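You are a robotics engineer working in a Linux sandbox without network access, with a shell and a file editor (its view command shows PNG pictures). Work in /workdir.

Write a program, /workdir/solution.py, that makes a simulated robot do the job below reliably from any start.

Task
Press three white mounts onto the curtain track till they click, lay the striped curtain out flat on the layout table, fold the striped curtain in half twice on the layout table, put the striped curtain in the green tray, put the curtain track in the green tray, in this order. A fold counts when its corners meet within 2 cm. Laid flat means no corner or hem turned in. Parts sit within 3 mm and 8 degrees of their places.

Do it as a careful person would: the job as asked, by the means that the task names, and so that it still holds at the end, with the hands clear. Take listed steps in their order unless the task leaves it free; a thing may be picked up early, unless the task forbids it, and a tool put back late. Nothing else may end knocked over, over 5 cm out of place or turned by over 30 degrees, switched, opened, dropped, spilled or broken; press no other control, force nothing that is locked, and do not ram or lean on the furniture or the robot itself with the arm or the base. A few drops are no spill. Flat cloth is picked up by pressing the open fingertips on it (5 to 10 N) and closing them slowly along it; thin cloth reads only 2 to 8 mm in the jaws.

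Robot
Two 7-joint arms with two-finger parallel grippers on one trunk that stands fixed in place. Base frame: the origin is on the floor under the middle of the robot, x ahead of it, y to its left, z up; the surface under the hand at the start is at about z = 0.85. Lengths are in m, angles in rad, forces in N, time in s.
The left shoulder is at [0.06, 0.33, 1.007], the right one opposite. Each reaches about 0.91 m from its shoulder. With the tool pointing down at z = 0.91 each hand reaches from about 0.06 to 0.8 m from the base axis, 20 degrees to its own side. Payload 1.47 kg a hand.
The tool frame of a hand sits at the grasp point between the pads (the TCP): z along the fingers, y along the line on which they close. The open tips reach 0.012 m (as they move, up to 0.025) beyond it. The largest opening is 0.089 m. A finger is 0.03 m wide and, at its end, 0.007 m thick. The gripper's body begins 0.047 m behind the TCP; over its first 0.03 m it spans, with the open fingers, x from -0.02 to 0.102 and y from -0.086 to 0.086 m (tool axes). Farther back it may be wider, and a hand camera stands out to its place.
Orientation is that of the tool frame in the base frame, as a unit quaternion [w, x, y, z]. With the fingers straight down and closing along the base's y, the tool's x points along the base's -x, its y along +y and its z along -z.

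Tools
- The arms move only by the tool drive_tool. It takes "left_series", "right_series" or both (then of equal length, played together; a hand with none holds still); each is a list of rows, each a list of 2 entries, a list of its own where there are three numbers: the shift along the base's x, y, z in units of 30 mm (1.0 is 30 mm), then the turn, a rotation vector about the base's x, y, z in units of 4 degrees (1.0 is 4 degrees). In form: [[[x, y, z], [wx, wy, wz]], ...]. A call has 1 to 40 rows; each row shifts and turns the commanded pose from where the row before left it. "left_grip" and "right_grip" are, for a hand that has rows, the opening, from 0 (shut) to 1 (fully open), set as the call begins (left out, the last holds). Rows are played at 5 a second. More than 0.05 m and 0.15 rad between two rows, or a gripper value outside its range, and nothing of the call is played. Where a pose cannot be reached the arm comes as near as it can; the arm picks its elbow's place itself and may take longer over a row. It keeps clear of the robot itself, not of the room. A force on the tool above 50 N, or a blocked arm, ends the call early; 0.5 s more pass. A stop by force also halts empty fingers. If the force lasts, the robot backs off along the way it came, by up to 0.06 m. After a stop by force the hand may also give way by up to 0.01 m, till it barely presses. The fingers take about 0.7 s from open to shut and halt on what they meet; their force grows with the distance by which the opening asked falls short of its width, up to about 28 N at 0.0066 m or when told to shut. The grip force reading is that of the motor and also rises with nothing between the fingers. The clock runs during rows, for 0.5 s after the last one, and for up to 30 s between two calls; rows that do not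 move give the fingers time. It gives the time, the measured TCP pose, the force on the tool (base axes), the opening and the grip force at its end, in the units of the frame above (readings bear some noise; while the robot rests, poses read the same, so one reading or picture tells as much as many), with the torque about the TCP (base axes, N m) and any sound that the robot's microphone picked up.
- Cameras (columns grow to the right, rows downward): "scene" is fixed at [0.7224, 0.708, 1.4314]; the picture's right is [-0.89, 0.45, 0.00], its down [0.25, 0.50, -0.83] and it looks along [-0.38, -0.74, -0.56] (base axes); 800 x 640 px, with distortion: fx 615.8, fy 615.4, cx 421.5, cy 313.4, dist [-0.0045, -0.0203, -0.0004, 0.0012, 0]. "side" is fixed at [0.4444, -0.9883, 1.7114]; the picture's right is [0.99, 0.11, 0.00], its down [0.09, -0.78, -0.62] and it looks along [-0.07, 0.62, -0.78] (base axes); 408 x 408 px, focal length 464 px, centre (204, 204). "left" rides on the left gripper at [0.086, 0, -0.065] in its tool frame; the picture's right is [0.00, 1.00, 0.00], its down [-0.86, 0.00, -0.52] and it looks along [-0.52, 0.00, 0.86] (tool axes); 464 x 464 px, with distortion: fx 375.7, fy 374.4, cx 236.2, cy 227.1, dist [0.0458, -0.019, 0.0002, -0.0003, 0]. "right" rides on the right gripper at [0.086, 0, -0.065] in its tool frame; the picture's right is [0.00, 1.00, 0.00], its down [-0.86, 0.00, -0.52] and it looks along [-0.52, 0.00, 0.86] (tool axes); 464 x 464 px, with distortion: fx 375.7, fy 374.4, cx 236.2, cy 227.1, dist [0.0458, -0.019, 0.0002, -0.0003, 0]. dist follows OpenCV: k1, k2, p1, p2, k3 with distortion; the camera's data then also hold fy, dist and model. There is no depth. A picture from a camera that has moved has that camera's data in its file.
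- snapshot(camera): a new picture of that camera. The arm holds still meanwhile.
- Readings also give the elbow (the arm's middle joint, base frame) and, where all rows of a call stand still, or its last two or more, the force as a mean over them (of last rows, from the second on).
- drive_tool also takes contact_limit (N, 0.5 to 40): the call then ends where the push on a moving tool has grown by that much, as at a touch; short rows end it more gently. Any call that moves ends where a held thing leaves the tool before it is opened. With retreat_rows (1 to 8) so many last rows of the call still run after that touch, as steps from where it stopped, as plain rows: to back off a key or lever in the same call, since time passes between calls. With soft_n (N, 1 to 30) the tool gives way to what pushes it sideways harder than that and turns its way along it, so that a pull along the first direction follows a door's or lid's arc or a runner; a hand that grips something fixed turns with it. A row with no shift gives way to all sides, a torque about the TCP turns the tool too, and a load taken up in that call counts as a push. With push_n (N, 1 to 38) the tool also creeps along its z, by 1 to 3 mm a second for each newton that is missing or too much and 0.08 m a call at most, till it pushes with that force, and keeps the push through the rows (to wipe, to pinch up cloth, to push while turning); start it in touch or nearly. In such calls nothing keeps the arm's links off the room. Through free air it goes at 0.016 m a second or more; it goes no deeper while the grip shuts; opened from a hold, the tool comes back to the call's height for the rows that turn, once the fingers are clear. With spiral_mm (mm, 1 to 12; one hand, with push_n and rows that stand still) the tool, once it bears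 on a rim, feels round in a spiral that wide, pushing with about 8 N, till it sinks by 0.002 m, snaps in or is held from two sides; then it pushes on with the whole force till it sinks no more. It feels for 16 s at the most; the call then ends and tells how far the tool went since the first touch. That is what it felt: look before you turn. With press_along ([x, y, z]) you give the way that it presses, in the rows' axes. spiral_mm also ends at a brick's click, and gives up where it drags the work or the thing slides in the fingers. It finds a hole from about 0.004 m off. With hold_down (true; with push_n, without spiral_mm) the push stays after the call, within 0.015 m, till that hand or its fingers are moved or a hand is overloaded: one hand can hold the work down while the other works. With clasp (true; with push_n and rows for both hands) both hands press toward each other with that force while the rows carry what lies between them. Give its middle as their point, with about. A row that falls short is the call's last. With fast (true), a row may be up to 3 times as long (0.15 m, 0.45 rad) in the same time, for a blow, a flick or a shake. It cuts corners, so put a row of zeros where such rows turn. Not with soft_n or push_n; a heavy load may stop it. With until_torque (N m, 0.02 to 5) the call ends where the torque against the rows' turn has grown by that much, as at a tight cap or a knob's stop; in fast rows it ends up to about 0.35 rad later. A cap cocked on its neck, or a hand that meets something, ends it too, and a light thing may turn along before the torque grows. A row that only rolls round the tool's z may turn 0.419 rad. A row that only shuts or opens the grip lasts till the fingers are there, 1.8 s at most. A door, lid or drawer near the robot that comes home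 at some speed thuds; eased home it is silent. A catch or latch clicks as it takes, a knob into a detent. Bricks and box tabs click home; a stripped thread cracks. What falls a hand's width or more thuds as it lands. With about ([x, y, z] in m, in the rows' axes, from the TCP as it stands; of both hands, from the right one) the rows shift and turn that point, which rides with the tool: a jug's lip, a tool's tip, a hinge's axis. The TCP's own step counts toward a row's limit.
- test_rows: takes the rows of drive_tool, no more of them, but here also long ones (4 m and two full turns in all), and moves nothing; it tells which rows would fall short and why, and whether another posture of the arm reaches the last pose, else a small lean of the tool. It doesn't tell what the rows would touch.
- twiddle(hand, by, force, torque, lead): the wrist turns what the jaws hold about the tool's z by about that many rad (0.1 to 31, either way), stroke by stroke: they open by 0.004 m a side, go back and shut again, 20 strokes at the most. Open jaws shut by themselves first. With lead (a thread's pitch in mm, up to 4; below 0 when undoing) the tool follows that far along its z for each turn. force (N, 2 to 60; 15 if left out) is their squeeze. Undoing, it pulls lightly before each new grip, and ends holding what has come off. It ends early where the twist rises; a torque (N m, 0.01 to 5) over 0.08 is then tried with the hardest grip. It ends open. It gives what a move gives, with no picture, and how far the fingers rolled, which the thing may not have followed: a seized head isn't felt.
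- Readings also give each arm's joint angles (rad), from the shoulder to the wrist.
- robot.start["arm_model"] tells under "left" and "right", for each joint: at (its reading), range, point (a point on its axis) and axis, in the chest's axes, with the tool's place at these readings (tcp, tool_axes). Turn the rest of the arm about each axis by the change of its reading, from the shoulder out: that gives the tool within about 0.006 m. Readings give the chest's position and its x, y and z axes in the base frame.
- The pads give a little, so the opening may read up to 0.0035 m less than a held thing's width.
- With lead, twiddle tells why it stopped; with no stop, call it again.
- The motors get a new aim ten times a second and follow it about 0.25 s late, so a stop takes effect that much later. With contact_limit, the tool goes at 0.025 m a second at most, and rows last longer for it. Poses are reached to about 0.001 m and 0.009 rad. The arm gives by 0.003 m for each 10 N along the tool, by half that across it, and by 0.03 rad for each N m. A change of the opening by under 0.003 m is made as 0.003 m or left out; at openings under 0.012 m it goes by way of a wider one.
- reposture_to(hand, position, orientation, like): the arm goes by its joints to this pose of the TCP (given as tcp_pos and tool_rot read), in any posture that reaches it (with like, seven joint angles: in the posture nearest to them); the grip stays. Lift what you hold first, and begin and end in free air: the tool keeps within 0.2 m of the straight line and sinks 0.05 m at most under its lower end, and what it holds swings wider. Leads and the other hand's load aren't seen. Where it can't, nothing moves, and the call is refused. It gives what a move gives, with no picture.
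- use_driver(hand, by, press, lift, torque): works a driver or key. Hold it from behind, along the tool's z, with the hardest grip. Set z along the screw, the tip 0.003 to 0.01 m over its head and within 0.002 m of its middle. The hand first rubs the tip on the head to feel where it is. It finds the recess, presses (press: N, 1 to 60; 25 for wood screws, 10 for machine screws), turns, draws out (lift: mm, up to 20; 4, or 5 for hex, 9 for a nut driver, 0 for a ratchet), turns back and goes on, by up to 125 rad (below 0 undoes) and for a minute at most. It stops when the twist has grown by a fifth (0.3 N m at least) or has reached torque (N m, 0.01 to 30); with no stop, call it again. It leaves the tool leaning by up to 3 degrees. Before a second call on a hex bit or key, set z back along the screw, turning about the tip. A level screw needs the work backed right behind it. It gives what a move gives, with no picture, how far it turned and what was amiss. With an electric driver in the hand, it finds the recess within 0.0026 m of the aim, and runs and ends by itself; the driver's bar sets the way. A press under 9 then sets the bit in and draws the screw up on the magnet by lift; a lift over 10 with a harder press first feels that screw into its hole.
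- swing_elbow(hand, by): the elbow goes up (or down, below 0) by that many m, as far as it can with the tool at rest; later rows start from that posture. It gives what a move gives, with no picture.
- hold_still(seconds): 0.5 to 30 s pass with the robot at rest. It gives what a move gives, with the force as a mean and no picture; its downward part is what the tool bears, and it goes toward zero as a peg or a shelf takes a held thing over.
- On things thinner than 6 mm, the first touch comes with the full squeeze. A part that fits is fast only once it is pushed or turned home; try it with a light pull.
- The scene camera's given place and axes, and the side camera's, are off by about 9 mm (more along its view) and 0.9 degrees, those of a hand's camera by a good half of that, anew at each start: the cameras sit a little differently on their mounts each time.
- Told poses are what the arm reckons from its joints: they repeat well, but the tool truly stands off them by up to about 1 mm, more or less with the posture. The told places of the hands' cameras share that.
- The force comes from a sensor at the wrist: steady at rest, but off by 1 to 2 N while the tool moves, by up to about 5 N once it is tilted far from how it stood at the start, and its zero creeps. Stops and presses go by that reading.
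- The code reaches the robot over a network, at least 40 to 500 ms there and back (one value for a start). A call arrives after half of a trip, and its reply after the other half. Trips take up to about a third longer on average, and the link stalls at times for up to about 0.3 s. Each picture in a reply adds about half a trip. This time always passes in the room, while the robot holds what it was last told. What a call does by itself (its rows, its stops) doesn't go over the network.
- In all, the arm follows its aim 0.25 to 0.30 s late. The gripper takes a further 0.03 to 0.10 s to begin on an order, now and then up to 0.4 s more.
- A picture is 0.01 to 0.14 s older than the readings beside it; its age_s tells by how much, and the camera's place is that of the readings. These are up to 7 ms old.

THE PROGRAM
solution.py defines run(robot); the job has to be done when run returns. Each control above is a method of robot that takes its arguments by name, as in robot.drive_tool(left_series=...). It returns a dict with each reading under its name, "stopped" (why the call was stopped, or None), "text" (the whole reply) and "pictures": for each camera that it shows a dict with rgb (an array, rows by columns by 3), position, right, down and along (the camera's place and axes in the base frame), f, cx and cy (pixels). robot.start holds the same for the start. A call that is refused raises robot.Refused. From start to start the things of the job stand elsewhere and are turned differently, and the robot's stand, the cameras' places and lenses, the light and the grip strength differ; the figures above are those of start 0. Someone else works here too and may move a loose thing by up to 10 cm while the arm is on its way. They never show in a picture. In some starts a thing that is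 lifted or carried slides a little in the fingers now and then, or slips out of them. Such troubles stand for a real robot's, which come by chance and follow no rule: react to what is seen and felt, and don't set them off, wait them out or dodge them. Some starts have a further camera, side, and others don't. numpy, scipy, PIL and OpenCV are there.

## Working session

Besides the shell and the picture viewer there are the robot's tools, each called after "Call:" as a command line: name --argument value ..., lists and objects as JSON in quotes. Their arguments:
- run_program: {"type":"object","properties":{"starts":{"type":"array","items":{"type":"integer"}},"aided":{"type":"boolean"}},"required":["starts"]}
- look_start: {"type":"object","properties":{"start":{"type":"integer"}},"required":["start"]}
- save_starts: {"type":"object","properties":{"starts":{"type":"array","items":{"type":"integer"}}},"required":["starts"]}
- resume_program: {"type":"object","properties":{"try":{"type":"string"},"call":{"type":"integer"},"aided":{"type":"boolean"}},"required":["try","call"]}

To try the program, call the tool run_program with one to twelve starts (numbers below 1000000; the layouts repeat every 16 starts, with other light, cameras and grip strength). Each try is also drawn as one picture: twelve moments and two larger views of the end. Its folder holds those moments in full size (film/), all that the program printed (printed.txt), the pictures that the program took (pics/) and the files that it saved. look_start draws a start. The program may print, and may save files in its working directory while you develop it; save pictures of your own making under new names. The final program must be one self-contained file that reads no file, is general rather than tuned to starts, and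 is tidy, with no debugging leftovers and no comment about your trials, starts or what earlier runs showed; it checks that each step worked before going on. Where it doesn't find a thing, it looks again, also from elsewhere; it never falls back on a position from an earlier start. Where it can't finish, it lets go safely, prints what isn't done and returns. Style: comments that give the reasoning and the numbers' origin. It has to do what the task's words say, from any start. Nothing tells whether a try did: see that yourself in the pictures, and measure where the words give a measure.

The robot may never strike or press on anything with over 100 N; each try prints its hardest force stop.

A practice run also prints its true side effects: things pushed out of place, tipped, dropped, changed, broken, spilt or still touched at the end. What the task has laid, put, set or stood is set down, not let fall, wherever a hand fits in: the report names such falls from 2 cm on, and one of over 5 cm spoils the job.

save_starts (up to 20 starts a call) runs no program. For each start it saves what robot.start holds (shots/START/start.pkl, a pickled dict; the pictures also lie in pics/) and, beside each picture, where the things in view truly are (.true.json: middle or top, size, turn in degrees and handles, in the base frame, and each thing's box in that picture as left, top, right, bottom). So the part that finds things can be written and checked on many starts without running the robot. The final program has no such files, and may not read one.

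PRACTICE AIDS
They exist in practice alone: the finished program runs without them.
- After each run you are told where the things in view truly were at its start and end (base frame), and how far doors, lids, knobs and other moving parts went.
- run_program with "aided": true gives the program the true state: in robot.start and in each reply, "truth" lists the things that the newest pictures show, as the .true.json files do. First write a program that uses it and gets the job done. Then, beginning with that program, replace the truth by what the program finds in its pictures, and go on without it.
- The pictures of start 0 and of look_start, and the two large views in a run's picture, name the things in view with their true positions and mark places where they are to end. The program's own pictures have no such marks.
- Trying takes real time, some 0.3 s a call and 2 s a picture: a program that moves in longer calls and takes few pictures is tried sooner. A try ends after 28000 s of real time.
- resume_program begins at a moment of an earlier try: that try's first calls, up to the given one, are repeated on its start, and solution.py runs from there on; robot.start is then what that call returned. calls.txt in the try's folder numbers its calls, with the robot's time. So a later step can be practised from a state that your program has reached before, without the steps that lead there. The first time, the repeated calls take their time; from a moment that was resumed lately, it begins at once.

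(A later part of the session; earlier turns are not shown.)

```bash
cd /workdir; cat prog/20_pictures.py prog/40_cloth.py
```

```text
# ---------------------------------------------------------------------------------- pictures

class Picture:
    """A hand camera's picture, with its geometry and its colours relative to the table's wood.

    Colour is kept as log(R/G) and log(G/B): these hardly change in shadow, and taking off the
    wood's own values removes the camera's colour cast.
    """

    def __init__(self, data, tool, opening, error=np.zeros(6)):
        self.told = np.array(data['position'], float), np.array(
            [data['right'], data['down'], data['along']], float).T
        self.lens = np.array([[data['f'], 0, data['cx']],
                              [0, data.get('fy', data['f']), data['cy']], [0, 0, 1]], float)
        self.dist = np.array(data.get('dist', [0] * 5), float)
        self.tool, self.opening = tool, opening
        self.correct(error)
        rgb = cv2.GaussianBlur(np.asarray(data['rgb'], np.float32), (0, 0), 0.7) + 4
        self.light = np.log(rgb.mean(2))
        red, yellow = np.log(rgb[..., 0] / rgb[..., 1]), np.log(rgb[..., 1] / rgb[..., 2])
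        # Wood reads about (0.22, 0.35) and fills most of any view; home in on its own value.
        wood = np.array([0.22, 0.35])
        for spread in (0.2, 0.12, 0.08):
            near = (abs(red - wood[0]) < spread) & (abs(yellow - wood[1]) < 1.4 * spread)
            if near.any():
                wood = np.median(red[near]), np.median(yellow[near])
        self.red, self.yellow = red - np.float32(wood[0]), yellow - np.float32(wood[1])
        self.light -= np.median(self.light[near] if near.any() else self.light)

    def correct(self, error):
        """Apply the camera's mounting error: a shift and a turn in its own axes."""
        position, axes = self.told
        self.position = position + axes @ error[:3]
        self.axes = axes @ Rotation.from_rotvec(error[3:]).as_matrix()

    def pixel(self, points):
        q = (np.asarray(points, float) - self.position) @ self.axes
        depth = np.maximum(q[..., 2], 1e-3)
        x, y = q[..., 0] / depth, q[..., 1] / depth
        k1, k2, p1, p2, k3 = self.dist
        r2 = np.minimum(x * x + y * y, 1.5)     # the lens model only holds inside the picture
        gain = 1 + r2 * (k1 + r2 * (k2 + r2 * k3))
        u = x * gain + 2 * p1 * x * y + p2 * (r2 + 2 * x * x)
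        v = y * gain + p1 * (r2 + 2 * y * y) + 2 * p2 * x * y
        return np.stack([u, v], -1) * np.diag(self.lens)[:2] + self.lens[:2, 2]

    def point(self, pixels, z):
        """Where the rays of these pixels (n by 2) meet the level z."""
        flat = cv2.undistortPoints(np.asarray(pixels, float)[:, None], self.lens, self.dist)[:, 0]
        rays = at_height(flat, 1.0) @ self.axes.T
        return (self.position + rays * (z - self.position[2]) / rays[:, 2:])[:, :2]

    def clear(self):
        """1 where the view is not hidden by the hand's own fingers and their links."""
        mask = np.ones(self.light.shape, np.uint8)
        half, tip = self.opening / 2, TIP + 0.001 - 1.64 * self.opening ** 2
        for side in (-1, 1):
            hull = [[x, side * y, z] for x in (-0.016, 0.016) for y, z in (
                (half - 0.001, tip), (half + 0.009, tip), (half - 0.001, -0.05),
                (half + 0.018, tip - 0.03), (half + 0.045, -0.05))]
            outline = self.pixel(self.tool.p + np.array(hull) @ self.tool.axes().T)
            cv2.fillConvexPoly(mask, cv2.convexHull(outline.round().astype(np.int32)), 0)
        return mask


class Plan:
    """Pictures redrawn from straight above on the level z, in a grid that is turned by `turn`
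    about `origin`. Each cell comes from the picture that sees it most steeply."""

    def __init__(self, pictures, z, cell, origin, half_size, turn=0.0):
        self.cell, self.origin = cell, np.asarray(origin, float)[:2]
        self.frame = np.array([unit(turn), normal(unit(turn))])
        self.middle = np.round(np.broadcast_to(half_size, 2) / cell).astype(int)
        shape = tuple(2 * self.middle + 1)
        self.xy = self.place(np.stack(np.indices(shape), -1))
        self.light, self.red, self.yellow = np.zeros((3,) + shape, np.float32)
        best = np.full(shape, np.inf)
        for picture in pictures:
            uv = picture.pixel(at_height(self.xy, z)).astype(np.float32)
            warp = lambda image: cv2.remap(image, uv[..., 0], uv[..., 1], cv2.INTER_LINEAR)
            off = norm(self.xy - picture.position[:2])
            use = (warp(picture.clear().astype(np.float32)) > 0.99) & (off < best)
            best[use] = off[use]
            for name in ('light', 'red', 'yellow'):
                getattr(self, name)[use] = warp(getattr(picture, name))[use]
        self.seen = np.isfinite(best)
        # White, grey and black read about (-0.17, -0.27): `pale` is 1 there and 0 on wood.
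        self.pale = -(self.red + self.yellow) / 0.44
        self.wood = self.seen & (abs(self.red) < 0.11) & (abs(self.pale) < 0.55) \
            & (self.light > -1.1)
        self.grey = np.clip((self.pale - 0.3) / 0.4, 0, 1) * self.seen \
            * (self.pale < 2) * (self.red > -0.42) * (self.red < 0.05)

    def place(self, index):
        return self.origin + (np.asarray(index) - self.middle) * self.cell @ self.frame

    def index(self, xy):
        return (np.asarray(xy)[..., :2] - self.origin) @ self.frame.T / self.cell + self.middle

    def sample(self, image, xy):
        index = self.index(xy).astype(np.float32)
        rows = index.reshape(-1, index.shape[-2] if index.ndim > 1 else 1, 2)
        values = cv2.remap(image.astype(np.float32), rows[..., 1], rows[..., 0], cv2.INTER_LINEAR)
        return values.reshape(index.shape[:-1])

    def morph(self, mask, operation, diameter):
        size = int(round(diameter / self.cell)) | 1
        disc = cv2.getStructuringElement(cv2.MORPH_ELLIPSE, (size, size))
        return cv2.morphologyEx(mask.astype(np.uint8), operation, disc) > 0

    def opened(self, mask, diameter):
        return self.morph(mask, cv2.MORPH_OPEN, diameter)

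    def closed(self, mask, diameter):
        return self.morph(mask, cv2.MORPH_CLOSE, diameter)

    def distance(self, mask):
        """Distance from each cell to the mask, in m."""
        return cv2.distanceTransform((~mask).astype(np.uint8), cv2.DIST_L2, 5) * self.cell

    def blurred(self, image, sigma):
        return cv2.GaussianBlur(image.astype(np.float32), (0, 0), sigma / self.cell)


def peak(scores):
    """The index of the highest score, to a fraction of a cell, and that score."""
    top = np.unravel_index(scores.argmax(), scores.shape)
    index = np.array(top, float)
    for axis, i in enumerate(top):
        if 0 < i < scores.shape[axis] - 1:
            low, mid, high = (scores[top[:axis] + (i + k,) + top[axis + 1:]] for k in (-1, 0, 1))
            index[axis] += 0.5 * (low - high) / min(low - 2 * mid + high, -1e-9)
    return index, scores[top]


def largest(mask):
    count, labels, stats, _ = cv2.connectedComponentsWithStats(mask.astype(np.uint8))
    return labels == 1 + np.argmax(stats[1:, cv2.CC_STAT_AREA]) if count > 1 else mask


def match_grain(pictures, search):
    """Spots of the table's grain seen in two pictures: (i, j, pixels in i, pixels in j)."""
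    half, plans = 16, []       # patches of 33 mm hold a knot or two
    for picture in pictures:
        plan = Plan([picture], TABLE, 0.001, (0.52, 0.05), (0.33, 0.5))
        grain = plan.blurred(plan.light, 0.001) - plan.blurred(plan.light, 0.004)
        flat = plan.distance(plan.opened(~plan.wood, 0.005)) > 0.022
        plans.append((grain, flat))
    reach, matches = half + search, []
    inner = np.zeros_like(flat)
    inner[reach:-reach, reach:-reach] = True
    for i, (grain, flat) in enumerate(plans):
        for j, (other, other_flat) in enumerate(plans[:i]):
            spots = cv2.goodFeaturesToTrack(grain, 40, 0.01, 15, blockSize=7,
                                            mask=(flat & other_flat & inner).astype(np.uint8))
            pairs = []
            for col, row in [] if spots is None else spots[:, 0].astype(int):
                cut = lambda image, n: image[row - n:row + n + 1, col - n:col + n + 1]
                shift, score = peak(cv2.matchTemplate(cut(other, reach), cut(grain, half),
                                                      cv2.TM_CCOEFF_NORMED))
                if score > 0.7 and abs(shift - search).max() < search:
                    pairs.append([[row, col], [row, col] + shift - search])
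            if len(pairs) > 2:
                spots = at_height(plan.place(pairs), TABLE)
                matches.append((i, j, pictures[i].pixel(spots[:, 0]),
                                pictures[j].pixel(spots[:, 1])))
    return matches


def camera_errors(shots):
    """Mounting errors of the hand cameras that make all (hand, picture) agree about the table."""
    pictures = [picture for _, picture in shots]
    spread = np.tile([0.005] * 3 + [0.009] * 3, 2)      # as the robot's data give it

    def misfit(errors):
        for hand, picture in shots:
            picture.correct(errors.reshape(2, 6)[HANDS.index(hand)])
        gaps = [(pictures[i].point(a, TABLE) - pictures[j].point(b, TABLE)).ravel() / 0.0005
                for i, j, a, b in matches]
        return np.concatenate(gaps + [errors / spread])

    errors = np.zeros(12)
    for search in (28, 5):                              # mm: first wide, then fine
        matches = match_grain(pictures, search)
        for loss in ('soft_l1', 'cauchy'):
            errors = least_squares(misfit, errors, loss=loss, x_scale=spread).x
        misfit(errors)
    return dict(zip(HANDS, errors.reshape(2, 6)))


# ---------------------------------------------------------------------------------- seeing the curtain

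FOLDED_SIZE = ([0.407, 0.326], [0.33, 0.205], [0.207, 0.168])     # outlines after 0, 1 and 2 folds


def orange(plan):
    """Body and hem of the striped curtain. Glare takes the hem's (red, yellow) down to
    (0.2, -0.07); the red swatch reads (0.6, -0.17)."""
    return plan.opened((plan.red > 0.16) & (plan.yellow > 0.4 * plan.red - 0.22), 0.003)


def line_through(points):
    middle = points.mean(0)
    direction = np.linalg.svd(points - middle, full_matrices=False)[2][0]
    return middle, direction * np.sign(direction @ (points[-1] - points[0]) + 1e-12)


def crossing(a, b):
    """Where two lines (point, direction) meet."""
    return a[0] + a[1] * ((b[0] - a[0]) @ normal(b[1])) / (a[1] @ normal(b[1]) + 1e-12)


@dataclass
class Corner:
    """A corner of the curtain, with the directions in which its two edges leave it."""
    xy: np.ndarray
    edges: list
    number: int             # of its point on the outline
    taped: bool
    clear: bool             # square, with hem or tape on both edges; else it may be turned in


class Cloth:
    """The striped curtain from above: orange with cream stripes, a white tape along one edge
    and a dark hem along the other three. An edge that shows neither is a fold."""

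    def __init__(self, pictures, near, table):
        self.plan = plan = Plan(pictures, TABLE + 0.002, 0.001, near, (0.42, 0.5))
        # Closing by 20 mm bridges the cream stripes, by 45 mm the tape as well.
        core = largest(plan.closed(orange(plan), 0.02))
        self.found = core.sum() * plan.cell ** 2 > 0.004
        if not self.found:
            return
        close_by = plan.distance(core) < 0.035
        coloured = orange(plan) & close_by
        white = (plan.pale > 0.5) & (plan.grey > 0) & (plan.light > -0.6) & close_by \
            & (plan.closed(coloured, 0.045) | ~table.marked(plan.xy))
        self.tape = plan.opened(plan.closed(white, 0.003), 0.014)   # too wide for a stripe
        # From body to hem the hue, (G - B) / (R - B), drops by 0.09 and the light by 0.3.
        red, blue = np.exp(plan.red + 0.17), np.exp(-plan.yellow - 0.27)
        self.shade = ((1 - blue) / np.maximum(red - blue, 1e-3) / 0.09 + plan.light / 0.3) / 2
        self.coloured = coloured
        # A 3 mm strip of the body shows outside the tape, whose corners the opening has rounded.
        fringe = (plan.distance(self.tape) < 0.006) & (white | (plan.red > 0.08))
        body = largest(plan.closed(core | coloured | self.tape | fringe, 0.016))
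        # Tape that lies on paint leaves a notch.
        body |= plan.closed(body, 0.09) & (plan.distance((plan.pale > 0.5) & table.marked(plan.xy)) < 0.006)
        border = max(cv2.findContours(body.astype(np.uint8), cv2.RETR_EXTERNAL,
                                      cv2.CHAIN_APPROX_NONE)[0], key=len)
        self.body = cv2.fillPoly(np.zeros(body.shape, np.uint8), [border], 1) > 0
        self.tape &= self.body
        self.centre = plan.xy[self.body].mean(0)
        self.whole = plan.distance(~plan.seen)[self.body].min() > 0.003
        # The outline in steps of 1 mm, running anticlockwise.
        points = plan.place(border[:, 0, ::-1])
        if cv2.contourArea(points.astype(np.float32), oriented=True) < 0:
            points = points[::-1]
        run = np.cumsum(norm(points - np.roll(points, 1, 0)))
        self.outline = np.stack([np.interp(np.arange(0, run[-1], 0.001), run, c) for c in points.T], -1)
        # Where the tape lies on paint, white on white, the outline is a guess.
        self.sure = plan.sample(plan.distance(plan.opened((plan.pale > 0.5) & table.marked(plan.xy) & ~self.body, 0.008)),
                                self.outline) > 0.006
        self.sure |= plan.sample(plan.distance(plan.opened(coloured, 0.008)), self.outline) < 0.003

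    def stretch(self, start, first, last):
        """Outline points from `first` to `last` mm on from the point numbered `start`."""
        return self.outline[(start + np.linspace(first, last, abs(last - first) + 1).astype(int))
                            % len(self.outline)]

    def trim(self, start, way, inward):
        """'tape' or 'hem' if the outline shows that from this point on, else None. The hem is
        14 to 21 mm wide and the tape runs from 3 to 28 mm inside the edge."""
        def band(image, first, last, depths):
            return self.plan.sample(image, self.stretch(start, first * way, last * way)
                                    + np.array(depths)[:, None, None] * inward)

        if band(self.tape, 10, 48, [0.013]).mean() > 0.7:
            return 'tape'
        hem, body = (32, 48, [0.005, 0.007, 0.009]), (32, 62, np.arange(0.025, 0.045, 0.002))
        plain = band(self.coloured, *body) > 0.9        # between the stripes
        if band(self.coloured, *hem).mean() > 0.7 and plain.mean() > 0.15 \
                and np.median(band(self.shade, *body)[plain]) - np.median(band(self.shade, *hem)) > 0.55:
            return 'hem'
        return None

    def corners(self):
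        """The sharp bends of the outline that are, or may be, corners of the curtain."""
        ahead, behind = (np.roll(self.outline, n, 0) - self.outline for n in (-30, 30))
        angle = np.arctan2(ahead[:, 0] * behind[:, 1] - ahead[:, 1] * behind[:, 0],
                           (ahead * behind).sum(1)) % (2 * PI)
        sharpest = np.min([np.roll(angle, n) for n in range(-20, 21)], 0)
        to_tape = self.plan.distance(self.tape)
        for i in np.flatnonzero((angle == sharpest) & (angle < 2.3)):
            lines = [line_through(self.stretch(i, 5 * way, 36 * way)) for way in (1, -1)]
            xy, edges = crossing(*lines), [line[1] for line in lines]
            trims = [self.trim(i, 1, normal(edges[0])), self.trim(i, -1, -normal(edges[1]))]
            clear = norm(xy - self.outline[i]) < 0.012 and abs(edges[0] @ edges[1]) < 0.45 \
                and None not in trims and 'hem' in trims
            if not clear:
                middle = heading(ahead[i]) + angle[i] / 2
                xy, edges = self.outline[i], [unit(middle - PI / 4), unit(middle + PI / 4)]
            yield Corner(xy, edges, i, self.plan.sample(to_tape, xy) < 0.03, clear)

    def edges(self):
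        """Pairs of corners with a real edge between them, and how much that is in doubt."""
        for a, b in permutations(list(self.corners()), 2):
            gap, run = norm(b.xy - a.xy), (b.number - a.number) % len(self.outline)
            if 0.14 < gap and run < 1300 * gap + 20:
                trims = [self.trim(a.number + n, 1, normal(line_through(self.stretch(a.number + n, 20, 60))[1]))
                         for n in range(-20, run - 60, 20)]
                bent = 2 - (a.edges[0] - b.edges[1]) @ (b.xy - a.xy) / gap
                folded = trims.count(None) / len(trims)
                if bent < 1 and (folded < 0.5 or a.clear and b.clear):
                    yield a, b, bent + folded + 1.5 * (2 - a.clear - b.clear)

    def tape_ends(self):
        """Points on the visible tape 15 mm from its two ends, the right one first."""
        points = self.plan.xy[self.tape]
        if len(points) < 200:
            return None
        middle, direction = line_through(points)
        along = (points - middle) @ direction * np.sign(direction[1] + 1e-9)
        ends = [points[abs(along - limit) < 0.03] for limit in (along.min(), along.max())]
        return [end[norm(end - np.median(end, axis=0)).argmin()] for end in ends]

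    def quadrangle(self):
        """The corners, anticlockwise, of four straight sides fitted to the outline, and the
        outline's largest distance from those sides."""
        outline = self.outline[self.sure]
        box = cv2.boxPoints(cv2.minAreaRect(outline.astype(np.float32))).astype(float)
        box = box[np.argsort([heading(c - box.mean(0)) for c in box])]
        for _ in range(2):
            sides = [(a, (b - a) / norm(b - a)) for a, b in zip(box, np.roll(box, -1, 0))]
            off = np.array([abs((outline - a) @ normal(d)) for a, d in sides])
            own = [outline[off.argmin(0) == k] for k in range(4)]
            if min(map(len, own)) < 20:
                return box, np.inf
            lines = [line_through(points) for points in own]
            box = np.array([crossing(lines[k - 1], lines[k]) for k in range(4)])
        return box, off.min(0).max()

    def flaw(self, folds=0):
        """How far, in m, the outline is from that of the curtain lying flat, folded that often.
        A corner that is turned in by 2 cm leaves the outline 1 cm inside the straight sides."""
        box, ragged = self.quadrangle()
        sides = norm(np.roll(box, -1, 0) - box)
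        size = np.roll(FOLDED_SIZE[folds] * 2, int(sides[1] + sides[3] > sides[0] + sides[2]))
        skew = abs(norm(box[0] - box[2]) - norm(box[1] - box[3])) / 2
        return max(abs(sides - size).max(), skew, 1.5 * ragged) if self.whole else np.inf

    def spread(self):
        """The share of the curtain's area that its outline covers."""
        return self.body.sum() * self.plan.cell ** 2 / (CLOTH_LONG * CLOTH_SHORT)


class Table:
    """What lies on the table that is no part of the job, from a view of all of it."""

    def __init__(self, pictures):
        self.plan = plan = Plan(pictures, TABLE, 0.002, (0.5, 0), (0.42, 0.8))
        curtain = plan.distance(largest(plan.closed(orange(plan), 0.02)))
        other = plan.seen & ~plan.wood & (curtain > 0.035)
        # The paint spots are flat and at most 5 cm across, so they are in nobody's way.
        things = plan.opened(other & (plan.grey < 0.1), 0.012) | plan.opened(other, 0.06)
        self.marks = plan.distance(plan.seen & (plan.pale > 0.4) & (curtain > 0.035)) < 0.004
        self.clearance = plan.distance(things)
        self.to_curtain = curtain
        wood = plan.xy[plan.opened(plan.wood, 0.02) & (abs(plan.xy[..., 1]) < 0.3)]
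        self.edge = np.percentile(wood[:, 0], 0.5)      # x of the table's near edge

    def marked(self, xy):
        return self.plan.sample(self.marks, xy) > 0.5

    def room(self, xy):
        """The least distance of these points from other things and from the table's edge."""
        return min(self.plan.sample(self.clearance, xy).min(), np.min(xy[..., 0]) - self.edge)
```

```bash
cd /workdir; cat prog/60_track.py
```

```text
# ---------------------------------------------------------------------------------- track and mounts

LIFT = 0.042        # clears mounts and the tray's rim, yet a slip does no harm
JAWS = 0.042        # opening on the way down to a part: 8 mm of play a side or more
PITCHES = (0, -0.2, 0.2, -0.35, 0.35, -0.5, 0.5)    # tilting the fingers outward adds reach


def fingers(pose, opening=JAWS):
    """Points on the outline of the two fingertips."""
    return pose.drawn_back(-TIP).p[:2] + np.array(
        [side * (opening / 2 + out) * normal(unit(pose.yaw)) + along * FINGER / 2 * unit(pose.yaw)
         for side in (-1, 1) for out in (-0.006, 0.008) for along in (-1, 0, 1)])


class Scene:
    """Track, mounts and free room, as one survey shows them."""

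    def __init__(self, pictures, first=None, mistaken=()):
        self.table = table = Table(pictures)
        self.track = find_track(pictures, (0.55, 0.0), (0.38, 0.65))
        self.loose, self.bare = [], []
        if self.track is None:
            return
        plan, taken = table.plan, list(mistaken)
        for number in (-1, 0, 1):
            if has_mount(pictures, self.track.stud(number)):
                taken.append(self.track.stud(number))
            else:
                self.bare.append(number)
        for picture in pictures:
            for xy in find_mounts([picture], picture.position, 0.34):
                if all(norm(xy - other) > 0.015 for other in taken) and self.track.distance(xy) > 0.013:
                    taken.append(xy)
                    self.loose.append(Mount.resting(xy))
        away = lambda spots: np.min([norm(plan.xy - xy) for xy in spots], 0, initial=1) > 0.026
        cloth = (table.to_curtain == 0) | ((table.to_curtain < 0.035) & ~plan.wood & plan.seen & away(taken))
        self.to_cloth = plan.distance(cloth) - plan.distance(~cloth)
        # Whatever else is white before anything has been touched is paint.
        self.paint = first.paint if first else \
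            (plan.grey > 0.3) & away(taken) & (self.track.distance(plan.xy) > 0.02)
        if len(self.loose) < len(self.bare):
            unknown = (plan.grey > 0.5) & ~self.misleading(plan.xy, plan.xy) & away(taken) \
                & (table.clearance > 0.01) & (self.to_cloth > 0) & (plan.xy[..., 0] > table.edge)
            self.loose += self.toppled(pictures, plan.blurred(unknown, 0.006) > 0.3)

    def painted(self, xy):
        return self.table.plan.sample(self.paint, xy) > 0.5

    def misleading(self, ground, xy):
        return self.painted(ground) | (self.table.plan.sample(self.to_cloth, xy) < -0.01) \
            | (self.track.distance(xy) < TRACK_WIDTH / 2 + 0.001)

    def toppled(self, pictures, unknown):
        """As many mounts as are missing, from among the white patches that nothing explains."""
        fits = []
        for index in cv2.connectedComponentsWithStats(unknown.astype(np.uint8))[3][1:]:
            xy = self.table.plan.place(index[::-1])
            fits.append(max((inspect_mount(picture, xy, self.misleading) for picture in pictures
                             if abs(picture.position[1] - xy[1]) < 0.27),
                            key=lambda fit: fit[0], default=(0, None)))
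        fits.sort(key=lambda fit: -fit[0])
        return [mount for score, mount in fits[:len(self.bare) - len(self.loose)] if score > 0.52]

    def room(self, points, mount=None, track=True):
        """The least distance of the points from anything but that mount (and the track)."""
        gaps = [self.table.room(points), self.table.plan.sample(self.to_cloth, points).min()]
        gaps += [norm(points - other.head[:2]).min() - (0.013 if other.upright() else 0.02)
                 for other in self.loose if other is not mount]
        if track:
            gaps.append(self.track.distance(points).min() - TRACK_WIDTH / 2 - 0.002)
        return min(gaps)

    def way(self, start, end):
        """A point by way of which something carried low gets round the curtain."""
        def cost(via):
            line = np.concatenate([np.linspace(start, via, 20), np.linspace(via, end, 20)])
            gap = self.table.plan.sample(self.to_cloth, line)
            return norm(via - start) + norm(end - via) + np.maximum(0.06 - gap, 0).sum()
        return min([(start + end) / 2] + grid(np.arange(0.4, 0.65, 0.04), np.arange(-0.2, 0.4, 0.04)),
                   key=cost)


class TrackWork:
    """Everything that is done with the track and its mounts."""

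    def __init__(self, arms):
        self.arms = arms
        self.first = None       # the scene before anything was touched
        self.mistaken = []      # spots that looked like a mount only from afar
        self.misses = 0         # grasps in a row that failed; the next is then made another way

    def survey(self):
        """A scene with the track and all three mounts in it, or as many as can be found."""
        scenes = []
        for attempt in range(3):
            scene = Scene(self.arms.survey(attempt), self.first, self.mistaken)
            if scene.track:
                self.first = self.first or scene
                scenes.append(scene)
                if len(scene.loose) >= len(scene.bare):
                    break
        if not scenes:
            raise GiveUp('the track is nowhere to be seen')
        return max(scenes, key=lambda scene: len(scene.loose) - len(scene.bare))

    def fit_mounts(self):
        for _ in range(24):
            scene = self.survey()
            if not scene.bare and self.arms.clicks >= 3:
                return scene
            if not self.workable(scene.track):
                self.move_track(scene, self.work_place(scene))
            elif not scene.bare:
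                self.press_all(scene.track)
            elif scene.loose:
                self.fit_one(scene)
            elif self.mistaken:
                self.mistaken = []
            else:
                CurtainWork(self.arms, scene.table).pull_aside(scene.track)     # it may hide a mount
        raise GiveUp('not all mounts have clicked')

    @staticmethod
    def workable(track, spare=0.008):
        """Whether either hand gets above every stud with its fingers upright."""
        return all(reach_room(hand, Pose(at_height(track.stud(number), 0.93), 0)) > spare
                   for hand in HANDS for number in (-1, 1))

    def work_place(self, scene):
        places = [Track(xy, angle) for xy in grid(np.arange(0.38, 0.6, 0.02), np.arange(-0.12, 0.1, 0.03))
                  for angle in np.arange(0, PI, PI / 12)]
        return max((place for place in places if self.workable(place, 0.02)),
                   key=lambda place: min(scene.room(place.outline(), track=False), 0.06)
                   - 0.01 * norm(place.centre - scene.track.centre))

    def choose(self, ways, what):
        """The cheapest of these ways, or after misses one further down the list."""
        ways = sorted(ways, key=lambda way: way[0])
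        if not ways:
            raise GiveUp(f'{what} is out of reach')
        return ways[3 * self.misses % len(ways)]

    # -- carrying

    def take(self, hand, pose, width, opening=JAWS):
        """Go down round a part and shut the jaws; True if they hold something of that width.
        Cloth that is caught with it does not show in the width, but pulls at the hand."""
        arms = self.arms
        arms.settle({hand: pose.drawn_back(0.035)}, 0.001)
        if not arms.move({hand: pose}, opening, contact_limit=6):
            arms.stay([hand], 0, rest=2)
            if arms.holds(hand, width - 0.002, width + 0.001) and norm(arms.force(hand)[:2]) < 7:
                self.misses = 0
                return True
        self.misses += 1
        self.let_go(hand)
        return False

    def carry(self, hand, path, width):
        """False if the part has slipped out on the way."""
        self.arms.move({hand: path}, step=0.03, rest=1)
        return self.arms.holds(hand, width - 0.003, width + 0.003)

    def put_down(self, hand, pose):
        """Lower what the hand holds till it stands, let go and lift the hand clear."""
        self.arms.move({hand: pose.up(0.012)})
        self.arms.move({hand: pose.up(-0.008)}, contact_limit=4)
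        self.let_go(hand)

    def let_go(self, hand):
        self.arms.stay([hand], min(self.arms.width(hand) + 0.014, JAWS))
        self.arms.move({hand: self.arms.pose(hand).drawn_back(0.05)})

    # -- the track

    @staticmethod
    def track_grasp(centre, offset, yaw, pitch, roll=0.0):
        """A pose across the track, with the lowest corner of a fingertip 3 mm above the table."""
        tip = at_height(centre + offset * unit(yaw), TABLE + 0.0035 + FINGER / 2 * abs(pitch) + 0.016 * abs(roll))
        return Pose(tip, yaw, pitch * unit(yaw) + roll * normal(unit(yaw))).drawn_back(TIP)

    def track_grasps(self, scene, place, floor):
        """All ways (cost, hand, yaw, offset, pitch, roll, pose at the end) to move the track there."""
        # Clear of the studs, and as near the middle as may be, so that it hangs level.
        offsets = [way * offset for offset in (0.038, 0.075, 0.146) for way in (-1, 1)]
        yaws = (scene.track.angle, scene.track.angle + PI)
        for hand, yaw, offset, pitch, roll in product(HANDS, yaws, offsets, PITCHES, (0, -0.15, 0.15)):
            grasp = legal(hand, self.track_grasp(scene.track.centre, offset, yaw, pitch, roll))
            for turned in (place.angle, place.angle + PI):
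                end = legal(hand, self.track_grasp(place.centre, offset, turned, pitch).up(floor - TABLE))
                if feasible(hand, grasp.up(LIFT), end.up(LIFT)):
                    cramped = max(0.01 - scene.room(fingers(grasp), track=False), 0)
                    cost = 10 * abs(offset) + abs(pitch) + 5 * abs(roll) + 100 * cramped \
                        + 0.1 * abs(end.yaw - grasp.yaw)
                    yield cost, hand, yaw, offset, pitch, roll, end

    def move_track(self, scene, place, floor=TABLE):
        """Try once to move the track to a place; the next look tells whether that worked."""
        arms = self.arms
        _, hand, yaw, offset, pitch, roll, end = self.choose(self.track_grasps(scene, place, floor), 'the track')
        grasp = legal(hand, self.track_grasp(scene.track.centre, offset, yaw, pitch, roll))
        arms.travel({hand: grasp.drawn_back(0.08)}, JAWS)
        guess = Track(scene.track.centre + np.clip(offset, -0.075, 0.075) * unit(yaw), yaw)
        stretch = fit_track_edges([arms.look(hand)], guess, 0.022)
        if stretch is None:
            self.misses += 1
            return
        grasp = grasp.at(grasp.p + at_height(stretch.centre - guess.centre, 0))
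        if self.take(hand, grasp, TRACK_WIDTH, 0.032 if roll else JAWS) \
                and self.carry(hand, [grasp.up(LIFT), end.z(grasp.p[2] + LIFT)], TRACK_WIDTH):
            self.put_down(hand, end)

    def park_track(self):
        """Get the finished track out of the curtain's way, beyond the tray; returns the table."""
        for _ in range(8):
            scene = self.fit_mounts()
            if scene.track.outline()[:, 1].max() < -0.23:
                return scene.table
            places = [Track(xy, angle) for xy in grid(np.arange(0.5, 0.75, 0.01), (-0.41,))
                      for angle in (PI / 2 - 0.2, PI / 2, PI / 2 + 0.2)]
            self.move_track(scene, max(places, key=lambda place: -0.01 * place.centre[0]
                                       + min(scene.room(place.outline(), track=False), 0.06)))
        raise GiveUp('the track could not be moved out of the way')

    def into_tray(self, tray):
        """Lay the track along the left wall of the tray, beside the curtain."""
        place = Track(tray.across(0.094), tray.angle)
        for _ in range(8):
            scene = Scene(look_at_tray(self.arms), self.first)
            if scene.track is None:
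                scene = self.survey()
            if tray.holds(scene.track.outline()):
                return
            self.move_track(scene, place, TRAY_FLOOR)
        raise GiveUp('the track is not in the tray')

    # -- mounts

    @staticmethod
    def mount_grasps(scene, mounts):
        """All ways (cost, hand, mount, yaw, pitch, shift, room for the fingers) to take one of these."""
        for mount in mounts:
            yaws, pitches, shifts, best = np.arange(0, 2 * PI, PI / 12), PITCHES, (0, -0.008, 0.008), 0
            if mount.on_side():     # the fingers should point at its foot, to be tilted back later
                yaws, shifts, best = (heading(-mount.axis), heading(mount.axis)), (0,), 0.35
            elif not mount.upright():
                pitches, shifts, best = (0.2,), (0,), 0.2
            for yaw, pitch, shift in product(yaws, pitches, shifts):
                pose = mount.grasp(yaw, pitch, shift)
                room = scene.room(fingers(pose), mount)
                for hand in HANDS:
                    if feasible(hand, pose.up(LIFT)):
                        cost = 2 * abs(pitch - best) + 40 * abs(shift) + 100 * max(0.012 - room, 0) \
                            + norm(mount.head[:2] - SHOULDER[hand][:2]) - 0.1 * yaw_room(hand, pose) \
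                            + 5 * (mount.axis[:2] @ unit(yaw) > 0.5)
                        yield cost, hand, mount, yaw, pitch, shift, room

    def fit_one(self, scene):
        """Try once to fit a mount, or first to stand it where it can be taken upright."""
        arms, mounts = self.arms, scene.loose
        for _ in range(3):
            _, hand, mount, yaw, pitch, shift, room = self.choose(self.mount_grasps(scene, mounts), 'a mount')
            if room < 0.002 and scene.track.distance(mount.head[:2]) < 0.045:
                return self.move_track(scene, self.work_place(scene))
            arms.travel({hand: mount.grasp(yaw, pitch, shift).drawn_back(0.055)}, JAWS)
            score, seen = inspect_mount(arms.look(hand), mount.head, scene.misleading)
            if score < 0.5:
                return self.mistaken.append(mount.head[:2])
            if seen.axis @ mount.axis > 0.9:
                break
            scene.loose[scene.loose.index(mount)], mounts = seen, [seen]
        else:
            return None
        if seen.on_side():
            yaw += wrap(heading(seen.axis) - heading(mount.axis))
        if not self.take(hand, legal(hand, seen.grasp(yaw, pitch, shift)), MOUNT_HEAD):
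            return None
        mount.head, mount.axis, grasp = seen.head, seen.axis, arms.pose(hand)
        if not (seen.upright() and pitch == 0 and self.seat(scene, hand, mount, grasp)) \
                and arms.holds(hand, MOUNT_HEAD - 0.004, MOUNT_HEAD + 0.004):
            self.stand_mount(scene, hand, mount, grasp)
        return None

    def stand_mount(self, scene, hand, mount, grasp):
        """Set the held mount on a free spot where it is easy to take. One that has toppled is
        tilted back by 1 rad or more on the way, and drops onto its foot (or side) from there."""
        here = self.arms.pose(hand)
        behind = np.array([0, 0] if mount.upright() else [0, 0.05, 0.1])[:, None]   # room for the hand
        spot = max(grid(np.arange(0.5, 0.68, 0.02), np.arange(-0.1, 0.3, 0.02) * SIDE[hand]),
                   key=lambda xy: min(scene.room(xy - behind * unit(azimuth(hand, xy)), mount), 0.06)
                   + min(reach_room(hand, Pose(at_height(xy, 0.93), 0)), 0.04)
                   - 0.02 * norm(xy - here.p[:2]) - 0.03 * scene.painted(ring(xy, 0.015)).mean())
        end = here.at(at_height(spot, grasp.p[2]))
        if mount.axis[:2] @ unit(grasp.yaw) > 0.5:      # could only be taken the wrong way round
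            end = replace(end, yaw=azimuth(hand, spot) + SIDE[hand] * PI / 2)
        elif not mount.upright():
            pitch = max(grasp.lean @ unit(grasp.yaw) - ON_SIDE, -1.0)
            end = pitched(Mount.resting(spot).head, azimuth(hand, spot) + PI, pitch, norm(mount.head - grasp.p))
        end = legal(hand, end)
        if self.carry(hand, [here.z(grasp.p[2] + LIFT), end.up(LIFT)], MOUNT_HEAD):
            self.put_down(hand, end)

    def seat(self, scene, hand, mount, grasp):
        """Put the held mount on a bare stud and press it; False if the hand still has it."""
        arms, track = self.arms, scene.track
        # The jaws centre the mount between them; along their width it stays where it stood.
        offset = (grasp.p - mount.head)[:2] @ unit(grasp.yaw)
        below_tcp = grasp.p[2] - TABLE - MOUNT_HEIGHT
        dot = find_held_mount(arms.look(hand), below_tcp, abs(offset) + 0.005)
        # Hover across the track and 25 mm past the stud, so that the camera sees it.
        hovers = [(number, legal(hand, Pose(at_height(track.stud(number) + (0.025 + offset) * unit(yaw),
                                                      grasp.p[2] + LIFT), yaw)))
                  for number in scene.bare for yaw in (track.angle - PI / 2, track.angle + PI / 2)]
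        number, hover = max(hovers, key=lambda way: min(yaw_room(hand, way[1]), 0.8)
                            + min(reach_room(hand, way[1]), 0.02) * 30
                            - 0.05 * abs(way[1].yaw - grasp.yaw))
        via = grasp.toward(hover, 0.5).at(at_height(scene.way(grasp.p[:2], hover.p[:2]), hover.p[2]))
        if not (self.carry(hand, [grasp.up(LIFT), via, hover], MOUNT_HEAD) and arms.settle({hand: hover}, 0.003)):
            return False
        picture = arms.look(hand)
        stud, dot_now = find_stud(picture, track, number), find_held_mount(picture, below_tcp, 0.02)
        # If the mount has slid in the jaws, one picture cannot tell which way.
        slid = dot is not None and (dot_now is None or norm(dot_now - dot) > 0.0035)
        if stud is None or slid:
            return False
        home = hover.at(at_height(stud + offset * unit(hover.yaw), grasp.p[2] + TRACK_TOP - TABLE))
        start = home.up(STUD_HEIGHT + 0.003)
        arms.move({hand: [home.z(hover.p[2]), start]}, rest=1)
        arms.settle({hand: start}, 0.0004)
        if not (arms.arrived({hand: start}, 0.0015) and self.press(hand, home)):
            return False
        self.let_go(hand)
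        return True

    def press(self, hand, home):
        """Press the held mount till it clicks; True if it has gone down over the stud."""
        arms, clicks = self.arms, self.arms.clicks
        down = lambda: arms.pose(hand).p[2] < home.p[2] + 0.003
        arms.move({hand: home.up(0.001)}, contact_limit=4)
        if not down():      # it bears on the stud's top or chamfer
            arms.stay([hand], push_n=25, spiral_mm=4)
        for force in (25, 35):
            if arms.clicks == clicks and down():
                arms.stay([hand], rest=5, push_n=force)
        return arms.holds(hand, MOUNT_HEAD - 0.004, MOUNT_HEAD + 0.004) and (arms.clicks > clicks or down())

    def press_all(self, track):
        """Press the mounts that sit on the studs with shut fingertips till all have clicked."""
        arms = self.arms
        for number in (-1, 0, 1):
            if arms.clicks < 3:
                hand = 'left' if track.stud(number)[1] > 0 else 'right'
                top = Pose(at_height(track.stud(number), TRACK_TOP + MOUNT_HEIGHT + TIP), PI)
                arms.travel({hand: top.up(0.015)}, 0)
                arms.move({hand: legal(hand, top)}, contact_limit=4)
                arms.stay([hand], rest=5, push_n=30)
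        arms.clicks = max(arms.clicks, 3)       # what takes 30 N without a sound is home already


def look_at_tray(arms):
    arms.travel({'right': overhead((0.48, -0.46), 1.3)})
    return [arms.look('right')]
```

```bash
cd /workdir; cat dev/wrap.py dev/build.sh dev/var14.py; echo ------; cat dev/t31.py; echo -----; cat dev/t33.py; echo ----; cat dev/mock.py; cat dev/counter
```

```text
# ======================= DEV WRAPPER (not part of the final program)
import os, time, traceback, builtins, functools
_LOG = open('log.txt', 'w')
START = int(os.getcwd().split('start')[-1]) if 'start' in os.getcwd() else 0
def log(*a):
    _LOG.write(' '.join(str(x) for x in a) + '\n'); _LOG.flush()
np.set_printoptions(precision=4, suppress=True, legacy='1.25')
class _Proxy:
    def __init__(s, r): s.r = r; s.start = r.start; s.Refused = r.Refused; s.n = 0; s.clock = r.start.get('clock', 0); s.truth = r.start.get('truth')
    def __getattr__(s, name):
        def f(**kw):
            t = time.time(); r = getattr(s.r, name)(**kw); s.n += 1
            opts = {k: (round(v, 2) if isinstance(v, float) else v) for k, v in kw.items() if not k.endswith('series') and k not in ('position', 'orientation', 'like')}
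            rows = [f'{k[0]}{len(v)}' for k, v in kw.items() if k.endswith('series')]
            extra = [l[:150] for l in r['text'].split('\n') if not l.startswith(('left', 'right', 'chest', 'clock', 'taken', 'stopped'))]
            line = f'[{s.n} {name[:5]} {" ".join(rows)} {opts} t={r.get("clock", s.clock):.0f} real {time.time() - t:.0f}] {(r["stopped"] or "")[:90]} {" ".join(extra)}'
            s.clock = r.get('clock', s.clock)
            if 'left_tcp_pos' in r:
                for h in HANDS:
                    if r[h + '_tcp_pos'][2] < 0.96 or r[h + '_grip_force'] > 5 or r['stopped']:
                        line += f' | {h[0]} {r[h + "_tcp_pos"]} F{r[h + "_contact_force"]} w{r[h + "_grip_width"]} gf{r[h + "_grip_force"]}'
            log(line)
            if 'left_elbow' in r and name != 'snapshot': log('   J', *[f"{h[0]} {np.round(r[h + '_joint angles'], 1).tolist()} e{np.round(r[h + '_elbow'], 2).tolist()}" for h in HANDS])
            if r.get('truth'):
                s.truth = r['truth']
                for t in r['truth']:
                    if t['name'] == 'striped curtain': log('   T curtain', t['own_corners'], 'top', t['top_z'], 'open', t['lies_open'])
                log('   T', *[f"{t['name'][-5:]} {t['centre']} y{t.get('yaw')} t{t.get('tilt')};" for t in r['truth'] if t['name'] in ('track mount', 'curtain track')])
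            return r
        return f
def _trace(cls, *names):
    for name in names:
        def deco(fn, name=name):
            @functools.wraps(fn)
            def g(*a, **k):
                log('>', name, *[x for x in a[1:] if isinstance(x, (str, int, float, Pose, Track))]); r = fn(*a, **k)
                if isinstance(r, (bool, Track, np.ndarray, tuple)) or cls is None: log('<', name, r)
                if isinstance(r, Scene): log('< scene', r.track, 'loose', [(m.head[:2].round(4).tolist(), *([] if m.upright() else [m.axis.round(2).tolist()])) for m in r.loose], 'bare', r.bare, 'edge', r.table.edge)
                if isinstance(r, Cloth):
                    q = r.quadrangle(); log('< cloth', 'flaw %.3f' % r.flaw(), 'rag %.3f' % q[1], 'box', q[0].round(3).tolist(), 'corners', [(c.xy.round(3).tolist(), int(c.taped), int(c.clear)) for c in r.corners()])
                return r
            return g
        if cls is None: globals()[name] = deco(globals()[name])
        elif hasattr(cls, name): setattr(cls, name, deco(getattr(cls, name)))
def resumed(robot, name):
    import pickle
    errors, d = pickle.load(open(f'/workdir/runs/{name}/state.pkl', 'rb'))
    table = Table.__new__(Table); table.__dict__.update(d); table.plan = Plan.__new__(Plan); table.plan.__dict__.update(d['plan'])
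    arms = Arms(robot); arms.errors = errors; arms.clicks = 3
    if 'left_tcp_pos' not in arms.readings: arms.call('hold_still', seconds=0.5)
    return arms, table
def counter():
    n = int(open('/workdir/dev/counter').read()); open('/workdir/dev/counter', 'w').write(str(n + 1)); return n
def see(arms, text=''):
    arms.call('snapshot', camera='scene')
    for t in arms.readings.get('truth') or []:
        if t['name'] == 'striped curtain': 
            c = np.array(t['own_corners']); print(text, (c * 1000).round().astype(int).tolist(), t['top_z'], t['lies_open'], 'gaps', [int(1000 * norm(c[i] - c[j])) for i in range(4) for j in range(i) if norm(c[i] - c[j]) < 0.1]); return c
#VARIANTS
_trace(TrackWork, 'survey', 'move_track', 'take', 'fit_one', 'stand_mount', 'seat', 'press', 'press_all', 'into_tray', 'right_mount')
_trace(CurtainWork, 'look', 'pinch', 'drag', 'lay', 'fold', 'spread', 'tow', 'shake_out', 'pull_aside', 'lay_flat', 'unfold')
_trace(None, 'find_stud', 'find_held_mount', 'find_tray')
_run = run
def run(robot):
    global PROXY
    PROXY = _Proxy(robot)
    try: _run(PROXY)
    except Exception: log(traceback.format_exc()); print(traceback.format_exc()[-300:])
    log('END cpu', time.process_time())
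#!/bin/bash
# usage: build.sh [variant file]
cd /workdir
python3 - "$1" <<'PY'
import sys, glob
s = ''.join(open(f).read() for f in sorted(glob.glob('prog/*.py')))
w = open('dev/wrap.py').read().replace('#VARIANTS', open(sys.argv[1]).read() if sys.argv[1] else '')
open('solution.py', 'w').write(s + w)
compile(s + w, 'solution.py', 'exec')
PY
python3 -m pyflakes solution.py 2>/dev/null | head
# new second fold, tow; real track stage first
class Late(Exception): pass
def close(self, cloth, z):
    self.arms.travel({'left': overhead((cloth.centre[0] - 0.03, cloth.centre[1]), z)}); self.arms.look('left')
def gaps(name):
    t = [t for t in PROXY.truth or [] if t['name'] == 'striped curtain']
    if t:
        c = np.array(t[0]['own_corners']); g = [int(1000 * norm(c[i] - c[j])) for i in range(4) for j in range(i) if norm(c[i] - c[j]) < 0.12]
        print(f'{name} {g}', end='; '); return g
def well_folded(self, cloth, folds):
    log('> checked', folds); close(self, cloth, 1.15 if folds == 1 else 1.07)
    log('FOLD', folds, gaps(f'F{folds}'))
    return cloth.flaw(folds) < 0.05
CurtainWork.well_folded = well_folded
_call = Arms.call
def call(self, *a, **k):
    if PROXY.clock > LIMIT: raise Late()
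    return _call(self, *a, **k)
Arms.call = call
LIMIT = 400
def lay_flat(self):
    lays = 0
    for attempt in range(5):
        cloth = self.look()
        if lays: print('flaw %.3f' % cloth.flaw(), end='; ')
        if cloth.flaw() < (0.015 if lays < 2 else 0.025) and any(self.fold_holds(cloth, 0)): return cloth
        ways = list(self.lay_holds(cloth))
        if not self.handled: self.drag(cloth)
        elif ways and lays < 3: self.lay(min(ways, key=lambda hold: hold.cost)); lays += 1
        else: break
    raise GiveUp('not flat')
CurtainWork.lay_flat = lay_flat
VAR = {}
for k, n in enumerate([3, 7, 13, 14, 16, 17, 18, 20, 22, 24, 25, 26]):
    VAR[n] = ((0.056, 0.064, 0.056)[k % 3], 1 if k % 2 else -1)
def run(robot):
    global SPAN2, WAY, LIMIT
    SPAN2, WAY = VAR[START]; print(VAR[START], end=' ')
    arms = Arms(robot); arms.calibrate(); work = TrackWork(arms)
    try:
        curtain = CurtainWork(arms, work.park_track()); print('parked at %d;' % PROXY.clock, end=' '); LIMIT = PROXY.clock + 330
        cloth, ok = curtain.fold_twice(); print('t%d' % PROXY.clock, end='; ')
        if ok:
            cloth, ok = curtain.stow(cloth); gaps('tray'); print(ok, 't%d' % PROXY.clock)
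    except GiveUp as t: print('Not done', t)
    except Late: return print('late')
------
from mock import *
import mock
find = mock.find_corner; mock.__dict__['find_corner'] = lambda *a: None
import off; off.__dict__['find_corner'] = lambda *a: None
W, c, e = cloth_at('59.0:134'); print(e['curtain'][:, :2].tolist()); ways = list(W.lay_holds(c)); print([(h.cost, h.turns, h.insets().round(3).tolist()) for h in ways]); W.lay(ways[0])
W, c, e = cloth_at('59.0:148'); print(e['curtain'][:, :2].tolist()); ways = list(W.fold_holds(c, 0)); print([(h.cost, h.turns, h.insets().round(3).tolist()) for h in ways]); W.fold(ways[0], 0)
class C:
    def quadrangle(s): return np.array([[0.24, -0.163], [0.445, -0.163], [0.445, 0.163], [0.24, 0.163]]), 0
ways = list(W.fold_holds(C(), 1)); print([(h.cost, h.turns, h.insets().round(3).tolist()) for h in ways]); W.fold(min(ways, key=lambda h: h.cost), 0.04)
-----
from mock import *
import off
exec(open('var15.py').read().split('def run')[0])
W, c, e = cloth_at('60.7:182'); W.arms.call = lambda *a, **k: None
ways = middle_holds(c, 0, 0.05); print([(h.cost, h.turns, h.insets().round(3).tolist()) for h in ways]); W.fold(ways[0], 0)
class C:
    def quadrangle(s): return np.array([[0.3, -0.163], [0.505, -0.163], [0.505, 0.163], [0.3, 0.163]]), 0
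ways = middle_holds(C(), 1, 0.05); print([(h.cost, h.turns, h.insets().round(3).tolist()) for h in ways]); W.fold(min(ways, key=lambda h: h.cost), 0.04)
----
from t21 import *
class Mock(Arms):
    def __init__(s): s.P = {h: legal(h, PARK[h]) for h in HANDS}; s.w = dict.fromkeys(HANDS, OPEN); s.pics = []; s.say = True
    def pose(s, h): return s.P[h]
    def width(s, h): return max(s.w[h], 0.002)
    def unwind(s, *a): pass
    def look(s, h): return s.pics.pop(0) if s.pics else s.pic
    def move(s, paths, opening=None, **k):
        n = max(len(p) if isinstance(p, list) else 1 for p in paths.values())
        for i in range(n):
            t = ''
            for h, p in paths.items():
                p = p[i] if isinstance(p, list) else p; s.P[h] = p
                t += f' {h[0]} {(p.p * 1000).round().astype(int).tolist()} yaw {p.yaw:.2f} room {yaw_room(h, p):.2f} {reach_room(h, p):.3f}' + (' ILLEGAL' if abs(legal(h, p).yaw - p.yaw) > 1 else '') + (' lean' if norm(p.lean) else '')
            if s.say: print(t, '' if opening is None else round(opening, 3))
        for h in paths:
            if opening is not None: s.w[h] = opening
def cloth_at(spec):
    run, n = spec.split(':'); a, b = run.split('.'); run = f'{int(a):03d}_start{b}'; e = {e['n']: e for e in events(run)}[int(n)]; p = epic(e); T = table_of(run)
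    arms = Mock(); arms.pic = p; W = CurtainWork(arms, T); c = Cloth([p], e['curtain'][:, :2].mean(0), T); W.near = c.centre
    return W, c, e
4
```

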